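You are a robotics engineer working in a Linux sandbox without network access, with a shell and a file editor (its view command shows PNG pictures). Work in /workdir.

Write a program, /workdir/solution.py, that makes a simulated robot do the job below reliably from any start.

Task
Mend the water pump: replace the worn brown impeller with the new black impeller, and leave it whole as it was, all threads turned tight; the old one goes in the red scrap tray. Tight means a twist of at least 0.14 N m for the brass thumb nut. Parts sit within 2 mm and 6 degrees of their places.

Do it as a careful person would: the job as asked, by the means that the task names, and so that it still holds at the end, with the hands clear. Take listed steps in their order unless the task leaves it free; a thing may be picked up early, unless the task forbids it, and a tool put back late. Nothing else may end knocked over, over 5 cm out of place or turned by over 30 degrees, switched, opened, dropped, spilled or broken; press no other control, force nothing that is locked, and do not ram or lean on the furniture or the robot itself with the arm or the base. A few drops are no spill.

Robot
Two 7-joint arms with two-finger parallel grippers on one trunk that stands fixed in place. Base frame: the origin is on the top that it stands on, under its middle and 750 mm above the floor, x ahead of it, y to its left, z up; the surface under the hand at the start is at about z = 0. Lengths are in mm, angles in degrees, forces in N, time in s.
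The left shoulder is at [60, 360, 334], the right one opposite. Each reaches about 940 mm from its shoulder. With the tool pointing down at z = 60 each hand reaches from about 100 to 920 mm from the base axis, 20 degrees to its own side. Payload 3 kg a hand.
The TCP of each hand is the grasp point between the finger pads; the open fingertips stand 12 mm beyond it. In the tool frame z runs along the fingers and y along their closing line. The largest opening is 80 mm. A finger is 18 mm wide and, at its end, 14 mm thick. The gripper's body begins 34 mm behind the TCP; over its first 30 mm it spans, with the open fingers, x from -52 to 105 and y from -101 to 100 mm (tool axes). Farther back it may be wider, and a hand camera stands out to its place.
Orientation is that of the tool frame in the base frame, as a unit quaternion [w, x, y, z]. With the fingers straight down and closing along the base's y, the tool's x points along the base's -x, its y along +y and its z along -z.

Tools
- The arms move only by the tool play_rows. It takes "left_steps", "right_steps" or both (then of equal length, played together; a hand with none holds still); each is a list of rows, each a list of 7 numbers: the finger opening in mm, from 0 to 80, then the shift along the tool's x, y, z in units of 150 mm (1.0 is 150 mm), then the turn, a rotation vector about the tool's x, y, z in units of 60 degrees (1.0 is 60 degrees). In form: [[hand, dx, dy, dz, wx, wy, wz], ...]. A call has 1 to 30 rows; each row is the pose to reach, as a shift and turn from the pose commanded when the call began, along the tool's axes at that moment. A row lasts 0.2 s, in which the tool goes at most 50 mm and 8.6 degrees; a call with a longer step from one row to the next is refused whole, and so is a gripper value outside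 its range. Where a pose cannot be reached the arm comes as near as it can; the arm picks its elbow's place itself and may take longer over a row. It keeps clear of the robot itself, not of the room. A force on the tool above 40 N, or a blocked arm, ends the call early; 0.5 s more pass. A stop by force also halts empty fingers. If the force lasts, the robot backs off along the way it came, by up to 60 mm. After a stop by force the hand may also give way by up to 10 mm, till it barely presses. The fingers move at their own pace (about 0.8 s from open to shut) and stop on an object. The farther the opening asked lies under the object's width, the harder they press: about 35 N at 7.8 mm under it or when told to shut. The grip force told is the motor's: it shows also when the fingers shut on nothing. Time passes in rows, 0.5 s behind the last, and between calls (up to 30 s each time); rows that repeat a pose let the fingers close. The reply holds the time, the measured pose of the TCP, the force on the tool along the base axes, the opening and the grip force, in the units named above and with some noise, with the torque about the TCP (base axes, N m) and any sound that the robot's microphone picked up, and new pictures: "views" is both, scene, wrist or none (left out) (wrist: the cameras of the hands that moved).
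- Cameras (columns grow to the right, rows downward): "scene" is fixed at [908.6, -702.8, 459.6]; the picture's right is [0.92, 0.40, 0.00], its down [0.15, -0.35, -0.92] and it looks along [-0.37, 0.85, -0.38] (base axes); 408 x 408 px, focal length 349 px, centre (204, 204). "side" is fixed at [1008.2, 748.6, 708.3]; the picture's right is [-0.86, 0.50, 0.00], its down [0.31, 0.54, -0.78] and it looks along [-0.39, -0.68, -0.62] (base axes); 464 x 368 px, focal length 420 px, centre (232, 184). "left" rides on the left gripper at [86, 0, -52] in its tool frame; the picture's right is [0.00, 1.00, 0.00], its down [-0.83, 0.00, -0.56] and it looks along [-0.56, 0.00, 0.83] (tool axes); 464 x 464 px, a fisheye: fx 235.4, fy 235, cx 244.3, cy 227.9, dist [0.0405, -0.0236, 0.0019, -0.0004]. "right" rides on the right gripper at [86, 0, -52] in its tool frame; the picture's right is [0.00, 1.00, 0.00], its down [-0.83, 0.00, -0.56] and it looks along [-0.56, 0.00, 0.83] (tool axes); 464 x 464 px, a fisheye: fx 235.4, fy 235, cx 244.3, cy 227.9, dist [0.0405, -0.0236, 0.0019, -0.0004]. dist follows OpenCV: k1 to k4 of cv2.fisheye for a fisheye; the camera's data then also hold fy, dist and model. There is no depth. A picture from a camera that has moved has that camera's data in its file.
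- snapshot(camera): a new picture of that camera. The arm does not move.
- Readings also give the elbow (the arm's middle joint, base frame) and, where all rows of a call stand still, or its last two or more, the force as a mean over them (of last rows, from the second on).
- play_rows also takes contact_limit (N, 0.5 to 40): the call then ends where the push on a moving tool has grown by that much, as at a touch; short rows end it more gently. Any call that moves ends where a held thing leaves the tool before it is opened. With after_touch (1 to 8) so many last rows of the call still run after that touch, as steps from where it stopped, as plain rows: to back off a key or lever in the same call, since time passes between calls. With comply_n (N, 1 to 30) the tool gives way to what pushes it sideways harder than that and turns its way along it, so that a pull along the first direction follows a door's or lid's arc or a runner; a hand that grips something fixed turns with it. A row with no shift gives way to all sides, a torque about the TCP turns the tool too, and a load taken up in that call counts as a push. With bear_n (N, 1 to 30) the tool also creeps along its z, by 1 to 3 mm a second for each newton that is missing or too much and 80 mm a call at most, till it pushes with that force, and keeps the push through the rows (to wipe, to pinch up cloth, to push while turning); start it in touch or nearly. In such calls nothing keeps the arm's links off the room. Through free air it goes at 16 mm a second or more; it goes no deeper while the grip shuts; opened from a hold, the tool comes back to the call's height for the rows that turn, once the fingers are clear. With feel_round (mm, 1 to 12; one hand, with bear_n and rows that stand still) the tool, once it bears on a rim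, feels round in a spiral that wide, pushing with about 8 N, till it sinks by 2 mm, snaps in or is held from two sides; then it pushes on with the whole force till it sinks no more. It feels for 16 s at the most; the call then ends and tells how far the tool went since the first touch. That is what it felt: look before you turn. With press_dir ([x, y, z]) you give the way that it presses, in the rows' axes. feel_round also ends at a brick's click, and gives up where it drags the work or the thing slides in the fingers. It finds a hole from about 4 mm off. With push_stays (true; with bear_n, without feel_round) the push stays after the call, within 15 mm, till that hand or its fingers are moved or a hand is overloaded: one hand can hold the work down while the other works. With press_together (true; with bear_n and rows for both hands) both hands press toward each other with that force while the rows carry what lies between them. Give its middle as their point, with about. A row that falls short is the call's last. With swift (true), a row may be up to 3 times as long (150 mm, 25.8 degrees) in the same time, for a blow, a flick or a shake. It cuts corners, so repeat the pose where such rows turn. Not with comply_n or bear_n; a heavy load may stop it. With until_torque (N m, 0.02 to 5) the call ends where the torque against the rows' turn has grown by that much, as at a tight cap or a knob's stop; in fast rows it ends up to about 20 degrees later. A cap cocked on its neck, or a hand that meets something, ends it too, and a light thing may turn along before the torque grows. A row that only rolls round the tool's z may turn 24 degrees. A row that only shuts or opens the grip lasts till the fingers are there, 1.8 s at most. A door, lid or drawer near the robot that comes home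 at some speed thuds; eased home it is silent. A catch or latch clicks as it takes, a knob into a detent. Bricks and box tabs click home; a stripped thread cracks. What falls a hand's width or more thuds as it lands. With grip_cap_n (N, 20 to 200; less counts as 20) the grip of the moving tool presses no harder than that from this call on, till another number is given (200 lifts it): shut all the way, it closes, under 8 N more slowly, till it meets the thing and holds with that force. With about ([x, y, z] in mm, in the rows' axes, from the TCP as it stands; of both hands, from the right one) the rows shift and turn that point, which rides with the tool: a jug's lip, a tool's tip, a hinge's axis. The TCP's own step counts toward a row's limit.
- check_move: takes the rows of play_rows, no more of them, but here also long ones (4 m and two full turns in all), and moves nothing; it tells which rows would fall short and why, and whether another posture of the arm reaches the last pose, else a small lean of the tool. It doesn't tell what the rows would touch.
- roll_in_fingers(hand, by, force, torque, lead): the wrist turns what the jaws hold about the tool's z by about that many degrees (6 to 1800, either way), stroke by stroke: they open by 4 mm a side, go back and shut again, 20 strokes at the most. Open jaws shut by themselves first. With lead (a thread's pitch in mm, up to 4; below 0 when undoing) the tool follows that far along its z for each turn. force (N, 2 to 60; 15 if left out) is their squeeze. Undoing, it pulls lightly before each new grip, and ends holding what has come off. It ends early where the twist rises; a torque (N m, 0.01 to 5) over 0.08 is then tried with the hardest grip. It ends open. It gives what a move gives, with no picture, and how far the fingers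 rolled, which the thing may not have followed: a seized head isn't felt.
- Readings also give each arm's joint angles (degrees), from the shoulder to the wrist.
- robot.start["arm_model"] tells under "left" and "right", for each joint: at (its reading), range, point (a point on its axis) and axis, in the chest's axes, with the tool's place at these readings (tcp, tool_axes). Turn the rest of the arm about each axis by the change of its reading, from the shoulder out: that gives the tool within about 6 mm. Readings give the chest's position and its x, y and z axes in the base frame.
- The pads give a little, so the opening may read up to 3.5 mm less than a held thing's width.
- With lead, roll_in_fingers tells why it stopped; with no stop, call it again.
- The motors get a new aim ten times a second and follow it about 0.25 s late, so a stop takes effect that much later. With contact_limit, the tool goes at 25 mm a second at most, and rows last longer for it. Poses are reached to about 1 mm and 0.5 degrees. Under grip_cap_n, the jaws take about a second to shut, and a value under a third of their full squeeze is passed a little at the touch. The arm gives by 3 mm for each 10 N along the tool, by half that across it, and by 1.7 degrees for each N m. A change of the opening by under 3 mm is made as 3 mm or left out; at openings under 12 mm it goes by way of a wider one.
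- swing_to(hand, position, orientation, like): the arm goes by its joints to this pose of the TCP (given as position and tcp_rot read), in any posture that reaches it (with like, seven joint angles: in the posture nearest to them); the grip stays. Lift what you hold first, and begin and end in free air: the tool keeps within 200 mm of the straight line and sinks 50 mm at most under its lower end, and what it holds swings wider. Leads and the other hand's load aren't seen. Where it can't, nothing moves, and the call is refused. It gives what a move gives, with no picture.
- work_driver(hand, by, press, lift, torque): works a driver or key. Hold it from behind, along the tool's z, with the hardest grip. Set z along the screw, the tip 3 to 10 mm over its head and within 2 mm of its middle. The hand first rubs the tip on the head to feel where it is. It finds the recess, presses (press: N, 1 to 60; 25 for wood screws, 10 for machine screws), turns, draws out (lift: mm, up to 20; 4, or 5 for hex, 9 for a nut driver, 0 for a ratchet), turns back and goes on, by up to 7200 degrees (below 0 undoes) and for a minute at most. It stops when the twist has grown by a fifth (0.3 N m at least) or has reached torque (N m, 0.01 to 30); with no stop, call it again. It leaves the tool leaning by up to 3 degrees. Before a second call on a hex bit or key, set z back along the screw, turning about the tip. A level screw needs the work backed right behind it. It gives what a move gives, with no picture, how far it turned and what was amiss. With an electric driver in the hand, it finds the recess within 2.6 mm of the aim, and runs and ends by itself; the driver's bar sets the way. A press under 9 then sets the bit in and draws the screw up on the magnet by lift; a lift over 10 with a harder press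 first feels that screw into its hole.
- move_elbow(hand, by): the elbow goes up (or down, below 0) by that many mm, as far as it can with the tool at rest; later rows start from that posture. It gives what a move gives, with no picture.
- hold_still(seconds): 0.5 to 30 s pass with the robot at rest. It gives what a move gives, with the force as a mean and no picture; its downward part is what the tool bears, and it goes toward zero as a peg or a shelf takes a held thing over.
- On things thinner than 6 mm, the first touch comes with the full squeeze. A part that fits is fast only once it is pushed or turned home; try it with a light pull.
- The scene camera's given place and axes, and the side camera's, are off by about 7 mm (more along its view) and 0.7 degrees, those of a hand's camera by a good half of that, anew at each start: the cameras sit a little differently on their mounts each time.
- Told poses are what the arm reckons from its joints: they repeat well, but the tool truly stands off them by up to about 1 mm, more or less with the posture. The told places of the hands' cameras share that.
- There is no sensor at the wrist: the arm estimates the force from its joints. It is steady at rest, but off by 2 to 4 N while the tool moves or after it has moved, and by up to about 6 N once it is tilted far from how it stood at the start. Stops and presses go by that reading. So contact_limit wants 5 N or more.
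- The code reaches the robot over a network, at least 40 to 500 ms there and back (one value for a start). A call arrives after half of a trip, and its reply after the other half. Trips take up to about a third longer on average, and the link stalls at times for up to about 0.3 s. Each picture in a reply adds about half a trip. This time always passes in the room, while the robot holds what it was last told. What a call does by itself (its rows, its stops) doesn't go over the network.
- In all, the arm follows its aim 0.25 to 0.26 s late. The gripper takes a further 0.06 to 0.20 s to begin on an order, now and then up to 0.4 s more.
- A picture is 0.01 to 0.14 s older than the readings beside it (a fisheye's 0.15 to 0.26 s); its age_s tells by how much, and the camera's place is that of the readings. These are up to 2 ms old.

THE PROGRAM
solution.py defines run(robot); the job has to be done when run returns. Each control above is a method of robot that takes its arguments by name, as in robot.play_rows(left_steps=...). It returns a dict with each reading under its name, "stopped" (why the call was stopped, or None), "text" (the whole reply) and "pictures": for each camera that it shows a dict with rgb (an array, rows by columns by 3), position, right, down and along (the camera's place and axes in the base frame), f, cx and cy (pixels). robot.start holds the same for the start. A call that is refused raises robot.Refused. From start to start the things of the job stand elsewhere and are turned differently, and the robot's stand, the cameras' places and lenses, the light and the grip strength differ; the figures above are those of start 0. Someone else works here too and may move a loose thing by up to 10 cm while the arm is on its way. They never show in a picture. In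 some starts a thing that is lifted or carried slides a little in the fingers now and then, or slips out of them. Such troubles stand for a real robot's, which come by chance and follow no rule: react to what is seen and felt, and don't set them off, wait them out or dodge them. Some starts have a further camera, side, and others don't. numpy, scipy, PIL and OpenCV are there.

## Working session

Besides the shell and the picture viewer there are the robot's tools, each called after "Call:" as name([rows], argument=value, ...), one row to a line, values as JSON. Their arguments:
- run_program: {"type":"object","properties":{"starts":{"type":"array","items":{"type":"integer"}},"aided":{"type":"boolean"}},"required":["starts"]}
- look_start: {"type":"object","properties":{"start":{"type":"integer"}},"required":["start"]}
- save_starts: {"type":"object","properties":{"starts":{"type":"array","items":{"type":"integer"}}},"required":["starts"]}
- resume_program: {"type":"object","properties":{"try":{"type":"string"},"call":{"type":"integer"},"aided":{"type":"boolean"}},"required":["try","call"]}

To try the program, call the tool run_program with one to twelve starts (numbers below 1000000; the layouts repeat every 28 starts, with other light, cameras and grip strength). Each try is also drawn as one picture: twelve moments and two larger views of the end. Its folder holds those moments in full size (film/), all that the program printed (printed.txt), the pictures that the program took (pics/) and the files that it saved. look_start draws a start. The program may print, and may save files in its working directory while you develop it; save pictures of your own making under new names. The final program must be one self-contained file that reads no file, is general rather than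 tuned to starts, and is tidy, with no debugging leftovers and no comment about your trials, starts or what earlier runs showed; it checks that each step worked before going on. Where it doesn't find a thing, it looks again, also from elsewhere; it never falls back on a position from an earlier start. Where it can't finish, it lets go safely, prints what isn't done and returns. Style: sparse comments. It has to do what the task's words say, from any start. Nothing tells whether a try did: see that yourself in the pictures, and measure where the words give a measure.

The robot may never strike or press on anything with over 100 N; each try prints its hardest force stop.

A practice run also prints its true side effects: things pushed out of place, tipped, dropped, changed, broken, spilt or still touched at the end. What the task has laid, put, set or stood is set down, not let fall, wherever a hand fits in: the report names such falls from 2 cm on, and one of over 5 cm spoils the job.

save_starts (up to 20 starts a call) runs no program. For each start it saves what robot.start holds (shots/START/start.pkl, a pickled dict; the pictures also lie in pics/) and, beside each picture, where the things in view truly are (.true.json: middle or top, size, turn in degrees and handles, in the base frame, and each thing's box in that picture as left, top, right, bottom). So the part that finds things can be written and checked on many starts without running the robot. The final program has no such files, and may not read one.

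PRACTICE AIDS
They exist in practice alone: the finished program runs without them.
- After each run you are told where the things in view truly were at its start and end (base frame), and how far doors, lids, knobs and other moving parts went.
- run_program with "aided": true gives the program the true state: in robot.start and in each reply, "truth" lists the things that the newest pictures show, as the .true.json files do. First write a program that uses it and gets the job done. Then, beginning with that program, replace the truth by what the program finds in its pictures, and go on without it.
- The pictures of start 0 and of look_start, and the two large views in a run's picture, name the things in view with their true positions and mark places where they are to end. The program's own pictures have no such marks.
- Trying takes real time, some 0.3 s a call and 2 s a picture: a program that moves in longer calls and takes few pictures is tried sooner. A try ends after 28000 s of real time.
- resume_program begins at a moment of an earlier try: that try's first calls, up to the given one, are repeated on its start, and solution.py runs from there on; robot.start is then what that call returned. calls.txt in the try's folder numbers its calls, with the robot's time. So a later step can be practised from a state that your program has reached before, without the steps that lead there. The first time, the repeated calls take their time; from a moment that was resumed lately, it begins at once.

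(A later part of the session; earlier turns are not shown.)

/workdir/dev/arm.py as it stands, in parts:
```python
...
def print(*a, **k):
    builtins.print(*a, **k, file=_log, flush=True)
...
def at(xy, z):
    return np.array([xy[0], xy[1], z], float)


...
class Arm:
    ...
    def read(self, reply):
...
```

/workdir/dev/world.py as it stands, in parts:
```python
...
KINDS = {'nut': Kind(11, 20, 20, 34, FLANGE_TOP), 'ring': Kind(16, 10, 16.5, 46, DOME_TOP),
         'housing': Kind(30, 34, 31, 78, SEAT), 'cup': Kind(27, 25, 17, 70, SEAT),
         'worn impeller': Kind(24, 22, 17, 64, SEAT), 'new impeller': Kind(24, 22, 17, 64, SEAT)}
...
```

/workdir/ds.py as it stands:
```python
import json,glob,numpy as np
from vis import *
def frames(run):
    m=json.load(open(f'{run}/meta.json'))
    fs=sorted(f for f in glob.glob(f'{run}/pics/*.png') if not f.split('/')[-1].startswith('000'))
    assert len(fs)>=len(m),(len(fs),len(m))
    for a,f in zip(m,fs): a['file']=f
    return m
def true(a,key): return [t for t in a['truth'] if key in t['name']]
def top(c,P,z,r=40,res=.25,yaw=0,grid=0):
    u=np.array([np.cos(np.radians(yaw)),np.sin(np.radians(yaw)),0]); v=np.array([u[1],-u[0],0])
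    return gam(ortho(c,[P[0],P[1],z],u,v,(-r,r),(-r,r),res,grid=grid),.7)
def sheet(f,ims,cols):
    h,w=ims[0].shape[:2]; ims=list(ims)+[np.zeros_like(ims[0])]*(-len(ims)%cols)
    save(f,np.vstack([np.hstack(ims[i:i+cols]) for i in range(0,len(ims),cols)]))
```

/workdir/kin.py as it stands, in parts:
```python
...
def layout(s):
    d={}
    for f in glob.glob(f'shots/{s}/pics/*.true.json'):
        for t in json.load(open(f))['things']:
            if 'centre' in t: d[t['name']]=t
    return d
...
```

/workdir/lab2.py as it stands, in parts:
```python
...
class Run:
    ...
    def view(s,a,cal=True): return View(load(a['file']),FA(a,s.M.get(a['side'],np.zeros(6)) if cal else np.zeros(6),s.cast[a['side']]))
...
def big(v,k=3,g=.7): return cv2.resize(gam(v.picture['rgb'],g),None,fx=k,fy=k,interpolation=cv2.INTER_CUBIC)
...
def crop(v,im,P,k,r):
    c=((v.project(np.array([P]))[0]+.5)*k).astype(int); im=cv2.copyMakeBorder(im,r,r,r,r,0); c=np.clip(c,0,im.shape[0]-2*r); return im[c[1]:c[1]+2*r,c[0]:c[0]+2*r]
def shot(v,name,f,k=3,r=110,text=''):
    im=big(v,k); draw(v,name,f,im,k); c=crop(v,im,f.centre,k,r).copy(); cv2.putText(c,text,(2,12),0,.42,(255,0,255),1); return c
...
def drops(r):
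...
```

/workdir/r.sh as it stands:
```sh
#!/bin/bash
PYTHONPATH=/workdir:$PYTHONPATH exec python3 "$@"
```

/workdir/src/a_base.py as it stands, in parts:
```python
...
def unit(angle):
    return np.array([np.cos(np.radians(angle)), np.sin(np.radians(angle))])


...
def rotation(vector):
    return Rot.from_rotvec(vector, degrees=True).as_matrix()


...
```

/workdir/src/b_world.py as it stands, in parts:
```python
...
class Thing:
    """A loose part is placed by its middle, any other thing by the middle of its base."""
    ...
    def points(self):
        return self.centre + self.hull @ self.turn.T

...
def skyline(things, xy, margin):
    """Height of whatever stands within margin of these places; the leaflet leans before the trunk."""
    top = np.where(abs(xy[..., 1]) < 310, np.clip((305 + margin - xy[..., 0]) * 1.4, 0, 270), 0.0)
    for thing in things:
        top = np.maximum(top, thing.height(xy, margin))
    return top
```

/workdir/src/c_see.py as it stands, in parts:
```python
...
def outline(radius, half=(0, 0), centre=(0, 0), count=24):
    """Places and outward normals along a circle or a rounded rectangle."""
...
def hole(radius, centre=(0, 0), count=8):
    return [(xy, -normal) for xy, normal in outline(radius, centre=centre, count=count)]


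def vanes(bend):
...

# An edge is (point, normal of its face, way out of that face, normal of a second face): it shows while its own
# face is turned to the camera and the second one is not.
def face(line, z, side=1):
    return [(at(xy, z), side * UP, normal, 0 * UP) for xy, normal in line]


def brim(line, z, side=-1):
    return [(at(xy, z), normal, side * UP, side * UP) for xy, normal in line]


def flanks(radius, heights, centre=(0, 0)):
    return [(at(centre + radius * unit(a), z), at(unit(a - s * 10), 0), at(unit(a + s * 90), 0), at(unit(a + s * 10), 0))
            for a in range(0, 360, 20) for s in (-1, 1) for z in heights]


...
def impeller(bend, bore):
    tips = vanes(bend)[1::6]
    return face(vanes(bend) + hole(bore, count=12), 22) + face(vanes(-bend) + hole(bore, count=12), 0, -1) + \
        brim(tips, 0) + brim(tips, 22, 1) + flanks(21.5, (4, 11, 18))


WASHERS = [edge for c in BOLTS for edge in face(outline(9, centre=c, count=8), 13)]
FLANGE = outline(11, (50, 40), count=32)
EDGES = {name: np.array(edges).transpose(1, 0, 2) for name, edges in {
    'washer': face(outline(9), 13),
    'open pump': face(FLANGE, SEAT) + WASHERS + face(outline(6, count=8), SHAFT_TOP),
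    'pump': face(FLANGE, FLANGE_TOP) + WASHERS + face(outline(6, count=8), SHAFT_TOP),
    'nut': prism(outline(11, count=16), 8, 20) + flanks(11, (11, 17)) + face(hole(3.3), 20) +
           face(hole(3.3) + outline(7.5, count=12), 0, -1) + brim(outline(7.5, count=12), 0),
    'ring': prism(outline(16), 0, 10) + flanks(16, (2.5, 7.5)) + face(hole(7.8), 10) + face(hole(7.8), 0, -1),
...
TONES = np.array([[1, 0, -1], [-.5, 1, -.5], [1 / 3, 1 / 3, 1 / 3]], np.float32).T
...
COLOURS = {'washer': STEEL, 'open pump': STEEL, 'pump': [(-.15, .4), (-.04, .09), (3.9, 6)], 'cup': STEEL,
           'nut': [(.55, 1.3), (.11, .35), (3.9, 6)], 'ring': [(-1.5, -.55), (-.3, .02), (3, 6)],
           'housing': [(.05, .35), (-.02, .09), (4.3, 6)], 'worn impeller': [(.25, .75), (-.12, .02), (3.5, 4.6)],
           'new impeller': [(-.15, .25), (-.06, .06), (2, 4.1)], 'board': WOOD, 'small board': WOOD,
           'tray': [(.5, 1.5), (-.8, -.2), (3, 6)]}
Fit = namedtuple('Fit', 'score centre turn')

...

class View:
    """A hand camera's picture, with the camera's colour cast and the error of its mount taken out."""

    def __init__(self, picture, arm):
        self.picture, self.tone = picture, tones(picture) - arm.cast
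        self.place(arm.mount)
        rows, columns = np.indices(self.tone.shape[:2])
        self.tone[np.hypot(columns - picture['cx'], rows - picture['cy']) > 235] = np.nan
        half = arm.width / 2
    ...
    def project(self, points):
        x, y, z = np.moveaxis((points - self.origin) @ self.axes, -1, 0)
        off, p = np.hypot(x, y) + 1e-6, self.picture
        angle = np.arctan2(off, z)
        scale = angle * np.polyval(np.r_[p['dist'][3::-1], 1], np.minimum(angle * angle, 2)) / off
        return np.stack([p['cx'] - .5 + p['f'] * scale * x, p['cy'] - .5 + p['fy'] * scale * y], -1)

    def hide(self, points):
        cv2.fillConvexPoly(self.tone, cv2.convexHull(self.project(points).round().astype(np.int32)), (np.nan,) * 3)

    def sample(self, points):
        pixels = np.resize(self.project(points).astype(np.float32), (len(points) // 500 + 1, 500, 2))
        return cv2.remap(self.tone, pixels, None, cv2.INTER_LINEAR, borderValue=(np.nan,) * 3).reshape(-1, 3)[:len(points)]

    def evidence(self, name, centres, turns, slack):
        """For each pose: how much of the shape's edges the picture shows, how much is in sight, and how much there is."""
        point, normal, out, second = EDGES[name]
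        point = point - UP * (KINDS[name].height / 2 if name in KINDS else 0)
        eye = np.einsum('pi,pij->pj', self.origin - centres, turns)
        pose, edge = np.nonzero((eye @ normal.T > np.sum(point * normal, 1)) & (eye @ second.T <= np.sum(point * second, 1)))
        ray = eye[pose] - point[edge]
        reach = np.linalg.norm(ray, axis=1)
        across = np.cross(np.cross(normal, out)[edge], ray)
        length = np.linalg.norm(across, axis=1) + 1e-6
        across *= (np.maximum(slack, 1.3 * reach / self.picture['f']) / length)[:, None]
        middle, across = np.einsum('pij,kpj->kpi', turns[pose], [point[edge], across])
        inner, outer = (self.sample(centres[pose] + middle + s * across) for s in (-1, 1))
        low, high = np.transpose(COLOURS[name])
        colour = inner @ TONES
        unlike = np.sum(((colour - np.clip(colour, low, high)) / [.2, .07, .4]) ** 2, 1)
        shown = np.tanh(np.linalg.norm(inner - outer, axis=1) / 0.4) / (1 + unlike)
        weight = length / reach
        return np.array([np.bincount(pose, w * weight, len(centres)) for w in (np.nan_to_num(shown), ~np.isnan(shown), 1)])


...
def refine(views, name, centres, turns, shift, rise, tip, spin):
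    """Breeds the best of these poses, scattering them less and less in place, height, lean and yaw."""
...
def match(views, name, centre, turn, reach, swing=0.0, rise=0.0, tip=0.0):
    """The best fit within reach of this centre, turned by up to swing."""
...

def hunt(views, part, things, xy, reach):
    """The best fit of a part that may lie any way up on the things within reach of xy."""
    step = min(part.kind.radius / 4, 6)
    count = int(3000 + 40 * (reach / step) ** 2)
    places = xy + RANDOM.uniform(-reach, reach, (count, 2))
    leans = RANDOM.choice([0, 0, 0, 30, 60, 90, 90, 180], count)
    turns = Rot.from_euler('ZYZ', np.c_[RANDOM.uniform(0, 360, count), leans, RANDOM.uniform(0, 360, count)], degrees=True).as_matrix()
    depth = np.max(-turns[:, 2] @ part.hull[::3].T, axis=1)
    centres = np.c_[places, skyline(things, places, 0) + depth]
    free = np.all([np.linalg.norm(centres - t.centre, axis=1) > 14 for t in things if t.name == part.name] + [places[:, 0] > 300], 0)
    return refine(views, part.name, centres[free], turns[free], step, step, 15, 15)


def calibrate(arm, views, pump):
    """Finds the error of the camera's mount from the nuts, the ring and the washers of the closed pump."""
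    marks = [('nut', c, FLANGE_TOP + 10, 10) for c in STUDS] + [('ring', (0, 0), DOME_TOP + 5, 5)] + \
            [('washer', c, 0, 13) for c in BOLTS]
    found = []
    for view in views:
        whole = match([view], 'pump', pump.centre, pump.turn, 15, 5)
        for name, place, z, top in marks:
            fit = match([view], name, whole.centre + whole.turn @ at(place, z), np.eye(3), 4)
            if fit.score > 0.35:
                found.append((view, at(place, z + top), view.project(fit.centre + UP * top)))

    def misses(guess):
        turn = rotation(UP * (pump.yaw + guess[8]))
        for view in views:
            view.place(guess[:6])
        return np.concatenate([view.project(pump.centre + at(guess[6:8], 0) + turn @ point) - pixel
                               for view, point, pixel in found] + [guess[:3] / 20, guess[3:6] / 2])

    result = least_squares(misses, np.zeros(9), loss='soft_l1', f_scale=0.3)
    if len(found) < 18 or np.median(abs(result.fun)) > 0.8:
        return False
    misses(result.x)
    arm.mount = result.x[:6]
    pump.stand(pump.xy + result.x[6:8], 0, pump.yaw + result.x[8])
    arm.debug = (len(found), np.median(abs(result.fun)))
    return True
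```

```bash
cd /workdir; cat tmp/o1.txt tmp/o2.txt; top -bn1 | head -12
```

```text
   37 9 nut tilt 0 z 19.0 | far 0.67 e1 l4 25s | near 0.71 e0.7 l9 2s
X  37 15 nut tilt 0 z 19.0 | far 0.89 e138 l4 24s | near 0.75 e140.2 l156 2s
X  37 21 nut tilt 180 z 19.0 | far 0.78 e4 l4 24s | near 0.80 e3.8 l175 2s
   37 27 nut tilt 0 z 23.0 | far 0.97 e1 l4 25s | near 0.88 e1.4 l7 1s
X  37 37 nut tilt 90 z 60.0 | far 0.78 e9 l13 24s | near 0.66 e2.6 l174 2s
X  37 43 nut tilt 180 z 10.0 | far 0.84 e8 l7 22s | near 0.82 e8.6 l12 2s
X  37 49 ring tilt 19 z 10.0 | far 0.79 e3 l9 15s | near 0.77 e2.7 l8 2s
   37 55 ring tilt 90 z 91.0 | far 0.73 e4 l94 15s | near 0.69 e1.4 l91 2s
X  37 61 housi tilt 17 z 43.0 | far 0.74 e23 l162 11s | near 0.66 e25.1 l162 2s
   37 67 housi tilt 29 z 54.0 | far 0.78 e1 l28 11s | near 0.79 e0.4 l28 3s
   37 76 cup tilt 13 z 18.0 | far 0.91 e8 l11 7s | near 0.87 e2.5 l12 2s
   37 82 cup tilt 12 z 18.0 | far 0.92 e3 l2 7s | near 0.88 e3.2 l8 2s
X  37 91 worn  tilt 0 z 20.0 | far 0.72 e7 l5 7s | near 0.75 e7.7 l169 2s
   37 97 worn  tilt 21 z 19.0 | far 0.79 e8 l13 8s | near 0.74 e2.9 l25 2s
   38 9 nut tilt 0 z 19.0 | far 0.66 e1 l6 20s | near 0.74 e1.7 l8 1s
   38 15 nut tilt 0 z 19.0 | far 0.67 e2 l3 20s | near 0.70 e1.6 l10 1s
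X  38 21 nut tilt 0 z 19.0 | far 0.69 e2 l4 22s | near 0.72 e2.6 l13 1s
   38 30 nut tilt 0 z 19.0 | far 0.73 e3 l6 22s | near 0.73 e1.6 l6 1s
X  38 36 nut tilt 0 z 19.0 | far 0.71 e5 l6 19s | near 0.72 e1.5 l13 1s
X  38 42 nut tilt 0 z 19.0 | far 0.74 e2 l6 19s | near 0.71 e2.1 l13 1s
   38 51 nut tilt 0 z 10.0 | far 0.94 e2 l16 20s | near 0.84 e2.2 l9 1s
   38 57 nut tilt 180 z 10.0 | far 0.84 e1 l173 18s | near 0.76 e1.7 l174 1s
X  38 63 nut tilt 0 z 19.0 | far 0.85 e163 l4 17s | near 0.78 e160.3 l157 1s
X  38 69 nut tilt 90 z 10.0 | far 0.67 e5 l173 20s | near 0.62 e3.7 l167 2s
   38 75 ring tilt 0 z 14.0 | far 0.86 e3 l3 12s | near 0.84 e1.1 l6 1s
X  38 81 ring tilt 90 z 28.0 | far 0.71 e4 l88 12s | near 0.75 e3.6 l88 2s
X  38 87 housi tilt 34 z 58.0 | far 0.67 e25 l145 12s | near 0.64 e25.4 l145 2s
   38 93 housi tilt 8 z 33.0 | far 0.87 e2 l8 13s | near 0.85 e1.3 l8 3s
X  38 102 cup tilt 180 z 22.0 | far 0.72 e7 l179 9s | near 0.68 e4.1 l177 2s
   38 108 worn  tilt 28 z 20.0 | far 0.75 e6 l12 8s | near 0.76 e1.3 l23 2s
X  38 114 worn  tilt 180 z 11.0 | far 0.82 e7 l9 9s | near 0.75 e7.1 l13 2s
X  39 9 nut tilt 0 z 19.0 | far 0.66 e2 l5 20s | near 0.71 e2.2 l11 1s
   40 9 nut tilt 0 z 19.0 | far 0.82 e1 l5 24s | near 0.80 e1.8 l3 2s
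   40 15 nut tilt 180 z 10.0 | far 0.85 e7 l3 20s | near 0.81 e1.4 l176 2s
   40 21 nut tilt 0 z 23.0 | far 0.87 e3 l13 25s | near 0.81 e2.1 l8 2s
   40 27 nut tilt 0 z 65.0 | far 0.86 e2 l9 25s | near 0.83 e0.9 l7 1s
   40 36 nut tilt 0 z 19.0 | far 0.73 e4 l7 23s | near 0.73 e2.1 l9 2s
X  40 42 nut tilt 90 z 10.0 | far 0.84 e185 l2 24s | near 0.86 e185.5 l2 1s
   40 48 nut tilt 0 z 10.0 | far 0.88 e2 l10 25s | near 0.84 e1.6 l7 1s
   40 54 nut tilt 180 z 10.0 | far 0.83 e3 l172 22s | near 0.80 e1.0 l177 1s
   40 62 nut tilt 0 z 10.0 | far 0.83 e2 l2 17s | near 0.83 e2.2 l8 1s
X  40 68 nut tilt 0 z 10.0 | far 0.91 e3 l5 19s | near 0.88 e1.5 l13 1s
   40 78 ring tilt 180 z 5.0 | far 0.79 e1 l2 12s | near 0.81 e0.3 l8 2s
   40 84 housi tilt 15 z 44.0 | far 0.88 e1 l14 11s | near 0.84 e1.3 l14 2s
   40 90 housi tilt 47 z 56.0 | far 0.71 e2 l47 12s | near 0.70 e0.5 l46 3s
X  40 96 cup tilt 90 z 26.0 | far 0.64 e177 l115 7s | near 0.62 e152.4 l61 2s
X  40 102 worn  tilt 22 z 129.0 | far 0.64 e77 l88 9s | near 0.63 e69.6 l79 2s
X  40 108 worn  tilt 90 z 63.0 | far 0.67 e16 l101 8s | near 0.63 e10.6 l79 1s
   41 9 nut tilt 0 z 19.0 | far 0.69 e2 l3 22s | near 0.72 e2.3 l8 1s
X  41 15 nut tilt 90 z 10.0 | far 0.80 e6 l173 19s | near 0.62 e4.2 l160 1s
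   41 21 nut tilt 0 z 10.0 | far 0.88 e1 l3 20s | near 0.81 e2.8 l7 1s
   41 27 nut tilt 0 z 10.0 | far 0.87 e0 l3 20s | near 0.86 e1.8 l7 1s
   41 34 nut tilt 0 z 19.0 | far 0.78 e6 l6 18s | near 0.75 e1.3 l8 1s
X  41 43 nut tilt 90 z 60.0 | far 0.74 e2 l158 19s | near 0.70 e6.4 l13 1s
   41 49 nut tilt 180 z 10.0 | far 0.80 e4 l169 21s | near 0.82 e2.1 l171 2s
   41 55 ring tilt 0 z 14.0 | far 0.93 e3 l8 12s | near 0.89 e1.6 l174 1s
   41 61 ring tilt 0 z 5.0 | far 0.73 e2 l174 12s | near 0.77 e1.9 l8 1s
   41 70 housi tilt 0 z 26.0 | far 0.85 e1 l1 12s | near 0.86 e0.4 l0 3s
X  41 76 housi tilt 16 z 42.0 | far 0.81 e2 l15 13s | near 0.69 e25.2 l163 2s
X  41 85 cup tilt 66 z 104.0 | far 0.72 e74 l78 9s | near 0.63 e73.4 l72 2s
   41 91 worn  tilt 19 z 18.0 | far 0.76 e4 l24 8s | near 0.76 e3.3 l23 2s
top - 12:56:30 up  4:51,  0 users,  load average: 2.05, 2.03, 1.26
Tasks: 84 total, 2 running, 82 sleep, 0 d-sleep, 0 stopped, 0 zombie
%Cpu(s): 52.3 us,  2.3 sy,  0.0 ni, 43.2 id,  0.0 wa,  0.0 hi,  0.0 si,  2.3 st 
MiB Mem :   3984.7 total,   3516.2 free,    423.5 used,    268.6 buff/cache     
MiB Swap:      0.0 total,      0.0 free,      0.0 used.   3561.2 avail Mem 

  PID USER      PR  NI    VIRT    RES    SHR S  %CPU  %MEM     TIME+ COMMAND
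 4701 agent     20   0  560800 175008  56268 R  97.2   4.3   9:08.52 python3.13
  442 root      20   0   20768  15068   5556 S   4.9   0.4   3:36.16 python3.13
 4637 root      20   0       0      0      0 I   4.9   0.0   0:11.58 kdamond.0
 4725 agent     20   0    8484   5580   3324 R   4.9   0.1   0:00.01 top
    1 root      10 -10   68068  13496   9960 S   0.0   0.3   1:44.07 process_a+
```

```bash
cd /workdir; sleep 200; tail -n +33 tmp/o1.txt; tail -n +29 tmp/o2.txt; ls tmp/bad*
```

```text
   39 15 nut tilt 0 z 19.0 | far 0.73 e4 l11 20s | near 0.73 e1.4 l6 1s
X  39 21 nut tilt 0 z 19.0 | far 0.70 e1 l5 22s | near 0.72 e2.0 l11 1s
X  39 30 nut tilt 0 z 19.0 | far 0.79 e114 l4 21s | near 0.75 e115.5 l161 1s
   39 36 nut tilt 0 z 19.0 | far 0.71 e3 l7 20s | near 0.74 e0.9 l9 1s
   39 42 nut tilt 0 z 19.0 | far 0.75 e2 l5 21s | near 0.73 e1.4 l9 1s
   39 51 nut tilt 0 z 23.0 | far 0.89 e1 l7 21s | near 0.85 e1.6 l10 1s
   39 57 nut tilt 0 z 60.0 | far 0.85 e4 l5 20s | near 0.82 e1.3 l9 1s
X  39 63 nut tilt 0 z 19.0 | far 0.85 e165 l5 20s | near 0.91 e166.7 l4 1s
X  39 72 nut tilt 0 z 23.0 | far 0.94 e1 l7 19s | near 0.93 e1.6 l11 1s
   41 91 worn  tilt 19 z 18.0 | far 0.76 e4 l24 8s | near 0.76 e3.3 l23 2sls: cannot access 'tmp/bad*': No such file or directory
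```

```bash
cd /workdir; pkill -f d4.py; python3 - <<'E'
s=open('src/c_see.py').read()
i,j=s.index('def hunt('),s.index('def calibrate(')
s=s[:i]+'''def hunt(views, part, things, xy, reach):
    """The best fit of a part that may lie any way up on the things within reach of xy."""
    places = xy + RANDOM.uniform(-reach, reach, (20000, 2))
    floor = skyline(things, places, 0)
    probes = np.c_[places, floor + part.half][:, None] + [at(0.6 * part.kind.radius * unit(a), 0) for a in range(0, 360, 60)]
    colour = sum(np.nan_to_num(likeness(view.sample(probes.reshape(-1, 3)), part.name)).reshape(-1, 6).mean(1) for view in views)
    chance = np.where(places[:, 0] > 300, colour, 0) ** 4 + 1e-9
    step, count, fits = min(part.kind.radius / 4, 6), int(1500 + 30 * reach), []
    for lean, free in [(0, 0), (0, 1)] + [(90, 0), (180, 0), (90, 1)] * (part.name != 'housing'):
        picks = RANDOM.choice(len(places), count, p=chance / chance.sum())
        angles = RANDOM.uniform([0, lean - 45 * free, 0], [360, lean + 45 * free, 360], (count, 3))
        turns = Rot.from_euler('ZYZ', angles, degrees=True).as_matrix()
        centres = np.c_[places[picks], floor[picks] + np.max(-turns[:, 2] @ part.hull[::2].T, axis=1)]
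        fit = refine(views, part.name, centres, turns, step, step * free, 12 * free, 15)
        fits.append(fit._replace(score=fit.score - 0.08 * free))
    hunt.debug = fits
    return max(fits, key=lambda fit: fit.score)


'''+s[j:]
s=s.replace("face(vanes(-bend) +","face(vanes(bend) +")
s=s.replace("+ brim(outline(7.5, count=12), 0),","+ brim(outline(7.5, count=12), 0) + flanks(7.5, (3,)),")
s=s.replace('''        low, high = np.transpose(COLOURS[name])
        colour = inner @ TONES
        unlike = np.sum(((colour - np.clip(colour, low, high)) / [.2, .07, .4]) ** 2, 1)
        shown = np.tanh(np.linalg.norm(inner - outer, axis=1) / 0.4) / (1 + unlike)
''','''        shown = np.tanh(np.linalg.norm(inner - outer, axis=1) / 0.4) * likeness(inner, name)
''')
s=s.replace('''class View:''','''def likeness(samples, name):
    colour = samples @ TONES
    return 1 / (1 + np.sum(((colour - np.clip(colour, *np.transpose(COLOURS[name]))) / [.2, .07, .4]) ** 2, 1))


class View:''')
open('src/c_see.py','w').write(s)
E
cat > tmp/d4.py <<'E'
from lab2 import *
bad=[]; n=0; far_too=sys.argv[1]=='far'
lean=lambda f:np.degrees(np.arccos(np.clip(f.turn[2,2],-1,1)))
for run in sys.argv[2:]:
    r=Run('runs/018_start'+run)
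    for name,t,W,far,near,xy in drops(r):
        if name=='nut' and t['tilt']==0 and n%3 and not far_too: n+=1; continue
        part=Thing(name); V=[r.view(a) for a in (far if far_too else near)]; t0=time.time()
        for v in V:
            for o in W:
                if o.name==name: v.hide(o.points())
        g=hunt(V,part,W,xy,150) if far_too else hunt(V,part,W,np.array(t['centre'][:2])+RANDOM.uniform(-5,5,2),15)
        sym=lambda l:min(l,180-l) if name=='ring' or 'imp' in name else l
        e=g.centre-t['centre']; ok=np.linalg.norm(e)<(10 if far_too else 3.5) and (far_too or abs(sym(lean(g))-sym(t['tilt']))<12); n+=1
        print('  ' if ok else 'X ',run,far[0]['n'],name[:5],'tilt',t['tilt'],'z %d'%t['centre'][2],'e%.1f l%.0f %.0fs'%(np.linalg.norm(e),lean(g),time.time()-t0),np.array([f.score for f in hunt.debug]),flush=True)
        if not ok: bad+=[shot(V[0],name,g,2,text='%s %d'%(run,far[0]['n'])),shot(V[1],name,g,2)]
bad and sheet('tmp/bad%s.png'%sys.argv[2],bad[:32],8)
E
export OMP_NUM_THREADS=1 OPENBLAS_NUM_THREADS=1; (timeout 560 ./r.sh tmp/d4.py near 37 38 39 > tmp/o1.txt 2>&1 &  timeout 560 ./r.sh tmp/d4.py near 40 41 42 > tmp/o2.txt 2>&1; wait); cat tmp/o1.txt tmp/o2.txt
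```

```text
   37 9 nut tilt 0 z 19 e1.4 l0 5s [0.69 0.63 0.51 0.55 0.63]
   37 21 nut tilt 180 z 19 e0.8 l180 5s [0.69 0.74 0.61 0.79 0.73]
   37 27 nut tilt 0 z 23 e1.1 l0 5s [0.85 0.8  0.54 0.65 0.8 ]
X  37 37 nut tilt 90 z 60 e2.5 l180 5s [0.59 0.56 0.55 0.64 0.61]
   37 43 nut tilt 180 z 10 e0.8 l180 5s [0.68 0.74 0.53 0.78 0.71]
X  37 49 ring tilt 19 z 10 e5.2 l180 5s [0.75 0.69 0.51 0.75 0.69]
   37 55 ring tilt 90 z 91 e1.2 l90 5s [0.33 0.61 0.69 0.33 0.62]
   37 61 housi tilt 17 z 43 e2.0 l16 4s [0.39 0.76]
   37 67 housi tilt 29 z 54 e0.5 l28 4s [0.34 0.71]
X  37 76 cup tilt 13 z 18 e6.1 l0 6s [0.8  0.79 0.48 0.63 0.8 ]
X  37 82 cup tilt 12 z 18 e6.1 l0 7s [0.83 0.8  0.48 0.66 0.8 ]
   37 91 worn  tilt 0 z 20 e1.1 l0 8s [0.72 0.67 0.57 0.72 0.53]
   37 97 worn  tilt 21 z 19 e3.0 l25 7s [0.65 0.66 0.53 0.64 0.59]
   38 15 nut tilt 0 z 19 e0.5 l0 5s [0.69 0.62 0.52 0.54 0.62]
   38 36 nut tilt 0 z 19 e1.4 l0 5s [0.71 0.64 0.52 0.54 0.64]
   38 57 nut tilt 180 z 10 e1.7 l180 5s [0.67 0.68 0.55 0.74 0.67]
X  38 69 nut tilt 90 z 10 e3.4 l180 5s [0.58 0.54 0.54 0.58 0.55]
   38 75 ring tilt 0 z 14 e1.0 l0 5s [0.83 0.76 0.39 0.83 0.76]
   38 81 ring tilt 90 z 28 e0.7 l90 5s [0.38 0.67 0.74 0.38 0.67]
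   38 87 housi tilt 34 z 58 e1.4 l33 4s [0.34 0.67]
   38 93 housi tilt 8 z 33 e1.4 l8 4s [0.44 0.77]
   38 102 cup tilt 180 z 22 e1.5 l180 6s [0.5  0.51 0.37 0.66 0.6 ]
   38 108 worn  tilt 28 z 20 e1.1 l23 7s [0.67 0.67 0.53 0.67 0.67]
   38 114 worn  tilt 180 z 11 e1.5 l180 7s [0.73 0.67 0.53 0.74 0.63]
   39 21 nut tilt 0 z 19 e0.4 l0 5s [0.69 0.63 0.52 0.56 0.63]
   39 42 nut tilt 0 z 19 e0.3 l0 5s [0.71 0.64 0.53 0.59 0.64]
   39 63 nut tilt 0 z 19 e1.2 l0 5s [0.72 0.65 0.55 0.59 0.65]
   39 84 nut tilt 0 z 19 e0.7 l0 4s [0.7  0.64 0.53 0.56 0.64]
   39 93 ring tilt 180 z 55 e1.1 l180 5s [0.85 0.77 0.43 0.85 0.77]
   39 99 housi tilt 21 z 41 e0.3 l20 4s [0.48 0.75]
   39 105 housi tilt 17 z 43 e0.5 l15 4s [0.41 0.76]
   39 117 cup tilt 0 z 22 e0.7 l0 6s [0.78 0.75 0.42 0.61 0.75]
   39 123 cup tilt 31 z 66 e2.5 l26 6s [0.56 0.77 0.51 0.51 0.77]
   39 132 worn  tilt 90 z 65 e1.1 l90 6s [0.36 0.5  0.71 0.36 0.67]
   40 9 nut tilt 0 z 19 e0.6 l0 5s [0.79 0.72 0.55 0.62 0.71]
   40 15 nut tilt 180 z 10 e0.5 l180 5s [0.69 0.71 0.56 0.79 0.73]
X  40 27 nut tilt 0 z 65 e6.2 l0 5s [0.74 0.74 0.52 0.65 0.74]
X  40 42 nut tilt 90 z 10 e0.3 l180 5s [0.52 0.5  0.5  0.55 0.52]
   40 48 nut tilt 0 z 10 e0.4 l0 5s [0.82 0.76 0.55 0.66 0.75]
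   40 54 nut tilt 180 z 10 e0.1 l180 5s [0.69 0.73 0.55 0.78 0.72]
   40 68 nut tilt 0 z 10 e0.3 l0 5s [0.84 0.8  0.57 0.69 0.8 ]
   40 78 ring tilt 180 z 5 e0.2 l180 5s [0.8  0.73 0.48 0.8  0.73]
   40 84 housi tilt 15 z 44 e1.3 l14 4s [0.5  0.76]
   40 90 housi tilt 47 z 56 e0.6 l46 5s [0.35 0.62]
   40 96 cup tilt 90 z 26 e1.5 l90 7s [0.31 0.3  0.62 0.34 0.55]
   40 102 worn  tilt 22 z 129 e2.2 l20 7s [0.59 0.79 0.53 0.56 0.55]
X  40 108 worn  tilt 90 z 63 e11.1 l79 7s [0.38 0.45 0.56 0.37 0.56]
X  41 15 nut tilt 90 z 10 e1.1 l180 6s [0.54 0.52 0.53 0.58 0.54]
   41 21 nut tilt 0 z 10 e0.6 l0 5s [0.78 0.73 0.5  0.65 0.73]
   41 43 nut tilt 90 z 60 e0.4 l90 5s [0.66 0.61 0.71 0.67 0.62]
   41 49 nut tilt 180 z 10 e1.1 l180 5s [0.7  0.77 0.55 0.8  0.74]
   41 55 ring tilt 0 z 14 e1.0 l0 5s [0.86 0.81 0.38 0.86 0.81]
   41 61 ring tilt 0 z 5 e1.3 l180 5s [0.76 0.69 0.47 0.76 0.69]
   41 70 housi tilt 0 z 26 e0.3 l0 4s [0.86 0.78]
   41 76 housi tilt 16 z 42 e0.9 l15 4s [0.43 0.8 ]
   41 85 cup tilt 66 z 104 e2.5 l67 6s [0.41 0.69 0.46 0.41 0.69]
X  41 91 worn  tilt 19 z 18 e3.6 l23 6s [0.68 0.68 0.56 0.68 0.68]
   42 15 nut tilt 0 z 19 e1.3 l0 5s [0.65 0.58 0.48 0.51 0.58]
   42 36 nut tilt 0 z 23 e1.2 l0 5s [0.83 0.78 0.53 0.63 0.78]
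   42 57 nut tilt 0 z 10 e0.8 l0 5s [0.78 0.73 0.49 0.63 0.73]
   42 79 nut tilt 0 z 10 e0.9 l0 5s [0.77 0.73 0.49 0.64 0.73]
   42 94 ring tilt 0 z 14 e0.9 l180 5s [0.78 0.73 0.35 0.78 0.73]
X  42 100 ring tilt 161 z 10 e5.1 l180 5s [0.73 0.66 0.52 0.73 0.67]
   42 106 housi tilt 29 z 53 e0.4 l27 4s [0.32 0.66]
   42 112 housi tilt 0 z 26 e0.8 l0 4s [0.81 0.73]
   42 121 cup tilt 0 z 13 e1.2 l0 6s [0.9  0.87 0.51 0.76 0.76]
   42 127 cup tilt 164 z 19 e1.5 l167 6s [0.56 0.58 0.5  0.64 0.68]
   42 133 worn  tilt 90 z 22 e2.1 l81 5s [0.31 0.61 0.53 0.31 0.6 ]
```

```bash
cd /workdir; cat > tmp/d5.py <<'E'
from lab2 import *
ims=[]
for run in '37 38 40 41'.split():
    r=Run('runs/018_start'+run)
    for name,t,W,far,near,xy in drops(r):
        if name!='nut' or t['tilt']!=90: continue
        V=[r.view(a) for a in near]; g=hunt(V,Thing(name),W,np.array(t['centre'][:2]),10); f=hunt.debug[2]
        ims+=[shot(v,name,f,5,text='%.2f e%.1f'%(f.score,np.linalg.norm(f.centre-t['centre']))) for v in V]
sheet('tmp/a.png',ims,6)
E
./r.sh tmp/d5.py
```

```text
(no output)
```

View /workdir/tmp/a.png

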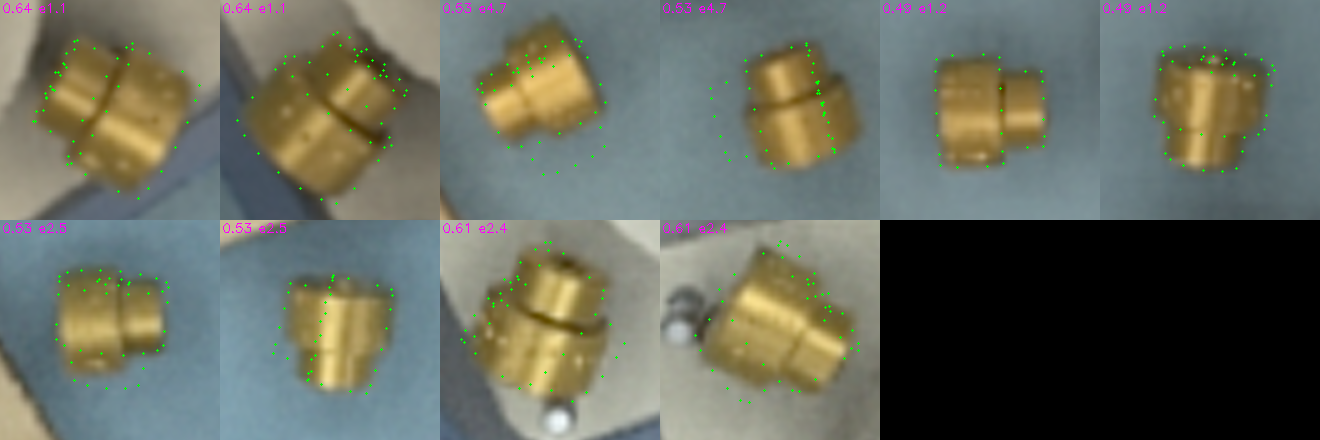

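```bash
cd /workdir; python3 - <<'E'
s=open('src/c_see.py').read()
i,j=s.index('# An edge is'),s.index('WASHERS =')
s=s[:i]+'''# An edge is (point, normal of its face, way out of that face, normal of a second face). It shows while its own face
# is turned to the camera and the second one is not. An edge without a second face is a marking.

def marks(line, z, side=1):
    return [(at(xy, z), side * UP, normal, 0 * UP) for xy, normal in line]


def rim(line, z, side):
    return [edge for xy, normal in line for edge in
            ((at(xy, z), side * UP, normal, normal), (at(xy, z), normal, side * UP, side * UP))]


def flanks(radius, heights):
    return [(at(radius * unit(a), z), at(unit(a - s * 10), 0), at(unit(a + s * 90), 0), at(unit(a + s * 10), 0))
            for a in range(0, 360, 20) for s in (-1, 1) for z in heights]


def prism(line, low, high):
    return rim(line, high, 1) + rim(line, low, -1) + marks(line[::2], high) + marks(line[::2], low, -1)


def impeller(bend, bore):
    line = vanes(bend) + hole(bore, count=12)
    return marks(line, 22) + marks(line, 0, -1) + prism(line[1:36:6], 0, 22) + flanks(21.5, (4, 11, 18))


'''+s[j:]
k=s.index('WASHERS ='); s=s[:k]+s[k:].replace('face(','marks(')
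s=s.replace("marks(hole(3.3) + outline(7.5, count=12), 0, -1) + brim(outline(7.5, count=12), 0) + flanks(7.5, (3,))","marks(hole(3.3) + outline(7.5, count=8), 0, -1) + rim(outline(7.5, count=12), 0, -1) + flanks(7.5, (3,))")
s=s.replace('''        shown = np.tanh(np.linalg.norm(inner - outer, axis=1) / 0.4) * likeness(inner, name)
        weight = length / reach
''','''        marking = ~second.any(1)[edge]
        shown = np.tanh(np.linalg.norm(inner - outer, axis=1) / 0.4) * likeness(inner, name)
        shown *= np.where(marking, 1, 1 - OUT * likeness(outer, name))
        weight = np.where(marking, np.sum(ray * normal[edge], 1), length) / reach
''')
s=s.replace("Fit = named","OUT = 0.4\nFit = named")
open('src/c_see.py','w').write(s)
E
cat > tmp/d6.py <<'E'
from lab2 import *
import lab2
D=[]
for run in '37 38 40 41'.split():
    r=Run('runs/018_start'+run)
    for name,t,W,far,near,xy in drops(r):
        if name=='nut' and (t['tilt'] or len(D)%3==0) and t['centre'][2]<62: D.append((t,[r.view(a) for a in near]))
for R,c,h in ((11,7.5,8),(10.5,7.5,8),(10,7.5,8),(10.5,7,8),(10.5,6.5,8),(10.5,7,7),(10.5,7,9)):
    e=prism(outline(R, count=16), h, 20) + flanks(R, (11, 17)) + marks(hole(3.3), 20) + marks(hole(3.3) + outline(c, count=8), 0, -1) + rim(outline(c, count=12), 0, -1) + flanks(c, (3,))
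    EDGES['nut']=np.array(e).transpose(1,0,2); S={0:[],90:[],180:[]}
    for t,V in D:
        f=match(V,'nut',np.array(t['centre']),rotation([t['tilt'],0,0]),2.5,180*(t['tilt']==90),1); S[t['tilt']].append(f.score)
    print(R,c,h,[np.round(np.mean(S[k]),3) for k in S],np.array(S[90]),flush=True)
E
./r.sh tmp/d6.py | sed 's/np.float64//g'
```

```text
11 7.5 8 [(0.696), (0.53), (0.74)] [0.56 0.48 0.49 0.5  0.62]
10.5 7.5 8 [(0.716), (0.562), (0.792)] [0.59 0.52 0.53 0.54 0.63]
10 7.5 8 [(0.713), (0.575), (0.797)] [0.59 0.56 0.55 0.56 0.62]
10.5 7 8 [(0.708), (0.567), (0.767)] [0.59 0.53 0.54 0.55 0.62]
10.5 6.5 8 [(0.699), (0.565), (0.735)] [0.58 0.54 0.55 0.56 0.61]
10.5 7 7 [(0.703), (0.545), (0.754)] [0.56 0.5  0.52 0.54 0.6 ]
10.5 7 9 [(0.713), (0.583), (0.776)] [0.59 0.56 0.56 0.57 0.63]
```

```bash
cd /workdir; sed -i "s/prism(outline(11, count=16), 8, 20) + flanks(11, (11, 17))/prism(outline(10.3, count=16), 9, 20) + flanks(10.3, (12, 17))/; s/outline(7.5, count/outline(7.3, count/g; s/flanks(7.5, (3,))/flanks(7.3, (2, 6))/" src/c_see.py
cat > tmp/d7.py <<'E'
from lab2 import *
ims=[]
def detail(v,name,f,k=8,r=150):
    im=big(v,k)
    point,normal,out,second=EDGES[name]; point=point-UP*KINDS[name].height/2; eye=(v.origin-f.centre)@f.turn
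    for i in np.nonzero((eye@normal.T>np.sum(point*normal,1))&(eye@second.T<=np.sum(point*second,1)))[0]:
        ray=eye-point[i]; a=np.cross(np.cross(normal[i],out[i]),ray); w=np.linalg.norm(a)/np.linalg.norm(ray); a*=1.3*np.linalg.norm(ray)/235/np.linalg.norm(a)
        P=f.centre+np.array([point[i]-a,point[i]+a])@f.turn.T; q=((v.project(P)+.5)*k).astype(int); s=v.sample(P)
        val=np.tanh(np.linalg.norm(s[0]-s[1])/.4); lk=likeness(s,name)[0]
        if not second[i].any(): w=ray@normal[i]/np.linalg.norm(ray)
        if w>.3: cv2.line(im,tuple(q[0]),tuple(q[1]),(int(255*(1-val)),int(255*lk),255*(not second[i].any())),1); cv2.circle(im,tuple(q[0]),2,(255,255,255),-1)
    return crop(v,im,f.centre,k,r)
for run in '38 40 41'.split():
    r=Run('runs/018_start'+run)
    for name,t,W,far,near,xy in drops(r):
        if name!='nut' or t['tilt']!=90: continue
        V=[r.view(a) for a in near]; f=match(V,'nut',np.array(t['centre']),rotation([90,0,0]),2.5,180,1); print(f.score)
        ims+=[detail(v,name,f) for v in V]
sheet('tmp/a.png',ims,4)
E
./r.sh tmp/d7.py
```

```text
0.5926322595700623
0.5782089107198254
0.5809966967771057
0.6284936029832799
```

View /workdir/tmp/a.png

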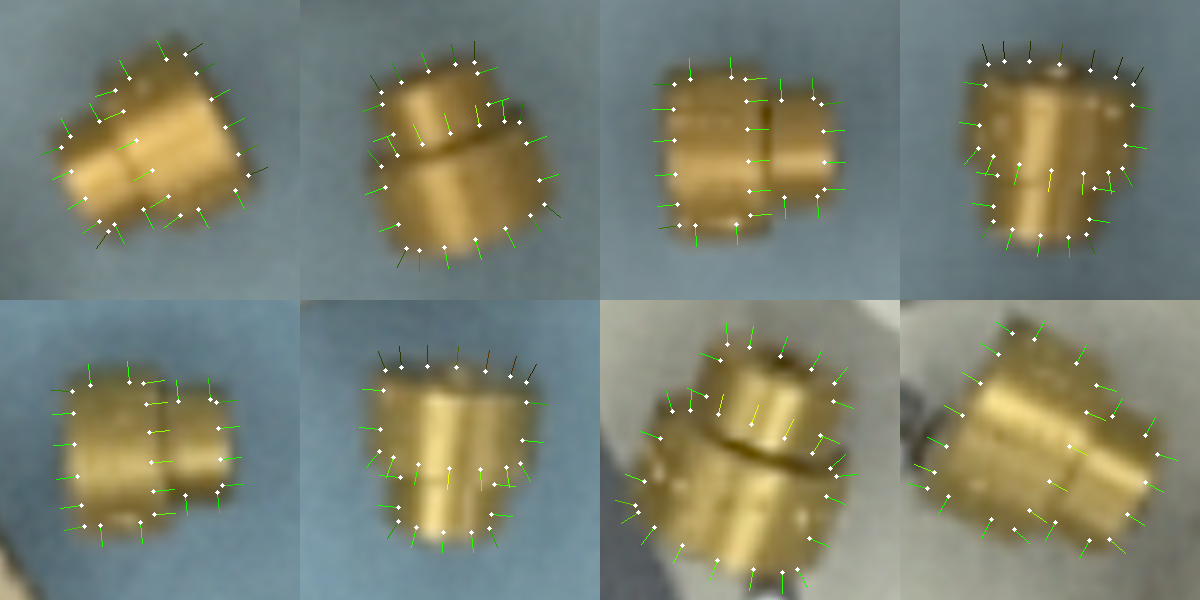

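```bash
cd /workdir; sed -i 's/0.08 \* free/0.06 * free/' src/c_see.py; export OMP_NUM_THREADS=1 OPENBLAS_NUM_THREADS=1; (timeout 560 ./r.sh tmp/d4.py near 37 38 39 > tmp/o1.txt 2>&1 &  timeout 560 ./r.sh tmp/d4.py near 40 41 42 > tmp/o2.txt 2>&1; wait); cat tmp/o1.txt tmp/o2.txt | wc -l; cat tmp/o1.txt tmp/o2.txt | grep -E '^X|nut tilt (90|180)'; (timeout 900 ./r.sh tmp/d4.py far 37 38 39 > tmp/o1.txt 2>&1 &  timeout 900 ./r.sh tmp/d4.py far 40 41 42 > tmp/o2.txt 2>&1 &) 
```

```text
68
   37 21 nut tilt 180 z 19 e1.1 l180 5s [0.61 0.67 0.48 0.69 0.67]
X  37 37 nut tilt 90 z 60 e3.4 l180 5s [0.55 0.57 0.6  0.6  0.56]
   37 43 nut tilt 180 z 10 e0.8 l180 5s [0.67 0.77 0.46 0.8  0.75]
X  37 49 ring tilt 19 z 10 e5.2 l180 6s [0.66 0.63 0.38 0.66 0.63]
X  37 82 cup tilt 12 z 18 e6.2 l0 7s [0.7  0.68 0.34 0.55 0.68]
   38 57 nut tilt 180 z 10 e1.6 l180 5s [0.67 0.75 0.44 0.78 0.74]
X  38 69 nut tilt 90 z 10 e2.1 l0 5s [0.62 0.57 0.59 0.62 0.59]
X  38 108 worn  tilt 28 z 20 e9.0 l0 7s [0.67 0.67 0.45 0.67 0.67]
   40 15 nut tilt 180 z 10 e0.8 l180 5s [0.68 0.78 0.46 0.84 0.79]
   40 42 nut tilt 90 z 10 e1.0 l90 6s [0.54 0.55 0.57 0.56 0.54]
   40 54 nut tilt 180 z 10 e0.5 l180 5s [0.66 0.79 0.46 0.82 0.77]
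X  40 108 worn  tilt 90 z 63 e6.2 l90 7s [0.39 0.35 0.42 0.37 0.39]
X  41 15 nut tilt 90 z 10 e1.1 l180 5s [0.56 0.57 0.58 0.59 0.58]
   41 43 nut tilt 90 z 60 e0.4 l90 5s [0.58 0.56 0.63 0.59 0.57]
   41 49 nut tilt 180 z 10 e1.0 l180 5s [0.68 0.79 0.48 0.83 0.77]
X  41 91 worn  tilt 19 z 18 e4.6 l152 7s [0.66 0.67 0.42 0.65 0.67]
X  42 100 ring tilt 161 z 10 e5.1 l0 6s [0.64 0.6  0.4  0.64 0.6 ]
```

```bash
cd /workdir; cat tmp/o1.txt tmp/o2.txt | wc -l; cat tmp/o1.txt tmp/o2.txt | grep -E '^X'; cat runs/*/log.txt | grep -A1 '   !' | grep -v '^--' | sed 's/[0-9.-]\+/#/g; s/  */ /g' | grep '!' | cut -c1-170 | sort | uniq -c | sort -rn | head -12; grep -h -B1 SLIP runs/*/log.txt | sed 's/  */ /g' | cut -c1-260 | head -14; python3 - <<'E'
from kin import layout
import numpy as np
for k in ('pump board','new part board','red scrap tray','water pump base','black impeller'):
    a=np.array([[*layout(n)[k]['centre'][:2],layout(n)[k]['yaw']] for n in range(28)]); print(k,a.min(0),a.max(0),sorted(set(np.round(a[:,2]).astype(int).tolist()))[:40] if 'imp' not in k else '')
E
```

```text
27
X  40 96 cup tilt 90 z 26 e138.8 l180 11s [0.37 0.39 0.37 0.4  0.33]
     48  ! # None ['stops so far: #, the hardest at # N'] [# # #] [ # # #]
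     46  ! # None ['stops so far: #, the hardest at # N'] [# # #] [# # #]
     22  ! # None ['stops so far: #, the hardest at # N'] [ # # #] [# # #]
     13  ! # None ['stops so far: #, the hardest at # N'] [# # #] [# # # ]
     13  ! # None ['stops so far: #, the hardest at # N'] [ # # #] [ # # #]
      9  ! # ['the right tool went since the first touch: [#, #, #]', 'stopped in row # (right hand): it sank and bears again, or is held from two sides; the commanded pose is no
      9  ! # None ['stops so far: #, the hardest at # N'] [# # # ] [ # # #]
      7  ! # ['stopped in row # (right hand): the force on the tool changed by as much as was asked; the commanded pose now l'] [ # # #] [ # # #]
      5  ! # ['stopped in row # (right hand): the held thing left the tool; the commanded pose is now the measured one'] [ # # #] [# # #]
      4  ! # ['stopped in row # (right hand): the held thing left the tool; the commanded pose is now the measured one'] [# # #] [# # #]
      4  ! # None ['stops so far: #, the hardest at # N'] [# # # ] [# # #]
      4  ! # None ['stops so far: #, the hardest at # N'] [ # # #] [# # # ]
 ! 256.5 ['stopped in row 15 (right hand): the held thing left the tool; the commanded pose is now the measured one'] [ 440.8 -152.1 83.5] [ 0.5 1. -1.1]
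 SLIP nut t 256.5 p [ 440.8 -152.1 83.5] e [0. 0. 0.] [0. 0. 0.] y 61/-0 f [ 0.5 1. -1.1] T [-0.01 0.06 -0.2 ] w 0.0 gf 30.2 q [ 10 12 16 150 -10 18 -25]
--
 took worn impeller t 381.6 p [ 397.9 -208.8 25.7] e [-1.1 0.2 -0.3] [ 0.36 0.3 -0.02] y -72/0 f [-1.6 1.7 3.6] T [-0.07 0.22 0. ] w 33.1 gf 32.3 q [ 44 47 17 98 -20 38 -1]
 SLIP worn impeller t 382.6 p [ 397.5 -208.3 45.1] e [-1.5 0.7 -0.9] [ 0.36 0.3 -0.02] y -72/0 f [-1.3 1.7 0.9] T [-0.11 0.05 -0.08] w 32.8 gf 31.9 q [ 43 45 17 99 -19 39 -1]
--
 ! 148.5 ['stopped in row 10 (right hand): the held thing left the tool; the commanded pose is now the measured one'] [ 484.6 -495.3 68.7] [1.6 1.1 0.1]
 SLIP nut t 148.5 p [ 484.6 -495.3 68.7] e [0. 0. 0.] [0. 0. 0.] y -0/0 f [1.6 1.1 0.1] T [-0.01 0.43 -0.01] w 0.0 gf 31.5 q [-16 15 -1 147 1 18 -18]
--
 ! 276.0 ['stopped in row 3 (right hand): the held thing left the tool; the commanded pose is now the measured one'] [505.7 -25.5 109. ] [-1.2 -0.6 -0.2]
 SLIP nut t 276.0 p [505.7 -25.5 109. ] e [0. 0. 0.] [0. 0. 0.] y 164/0 f [-1.2 -0.6 -0.2] T [0.09 0.15 0.05] w 0.0 gf 31.0 q [ -7 30 43 124 -34 38 -104]
--
 ! 361.9 ['stopped in row 6 (right hand): the held thing left the tool; the commanded pose is now the measured one'] [516.7 8.5 126.2] [-1. 2. 0.4]
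 SLIP cup t 361.9 p [516.7 8.5 126.2] e [0. 0. 0.] [0. 0. 0.] y 102/45 f [-1. 2. 0.4] T [-0.52 0.13 -0.22] w 13.7 gf 40.9 q [ 14 49 45 93 -60 96 -23]
pump board [ 440. -400.   89.] [ 445. -200.   91.] [89, 90, 91]
new part board [ 645. -395.   78.] [ 665. -170.   96.] [78, 80, 82, 84, 88, 90, 91, 93, 94, 96]
red scrap tray [533. 230.  87.] [564. 440.  92.] [87, 88, 89, 90, 91, 92]
water pump base [408. -85.  26.] [591. 137. 163.] [26, 36, 38, 46, 48, 49, 65, 68, 70, 72, 73, 83, 97, 100, 101, 102, 113, 120, 122, 123, 124, 131, 132, 139, 163]
black impeller [ 592. -451. -165.] [ 712. -131.  150.] 
```

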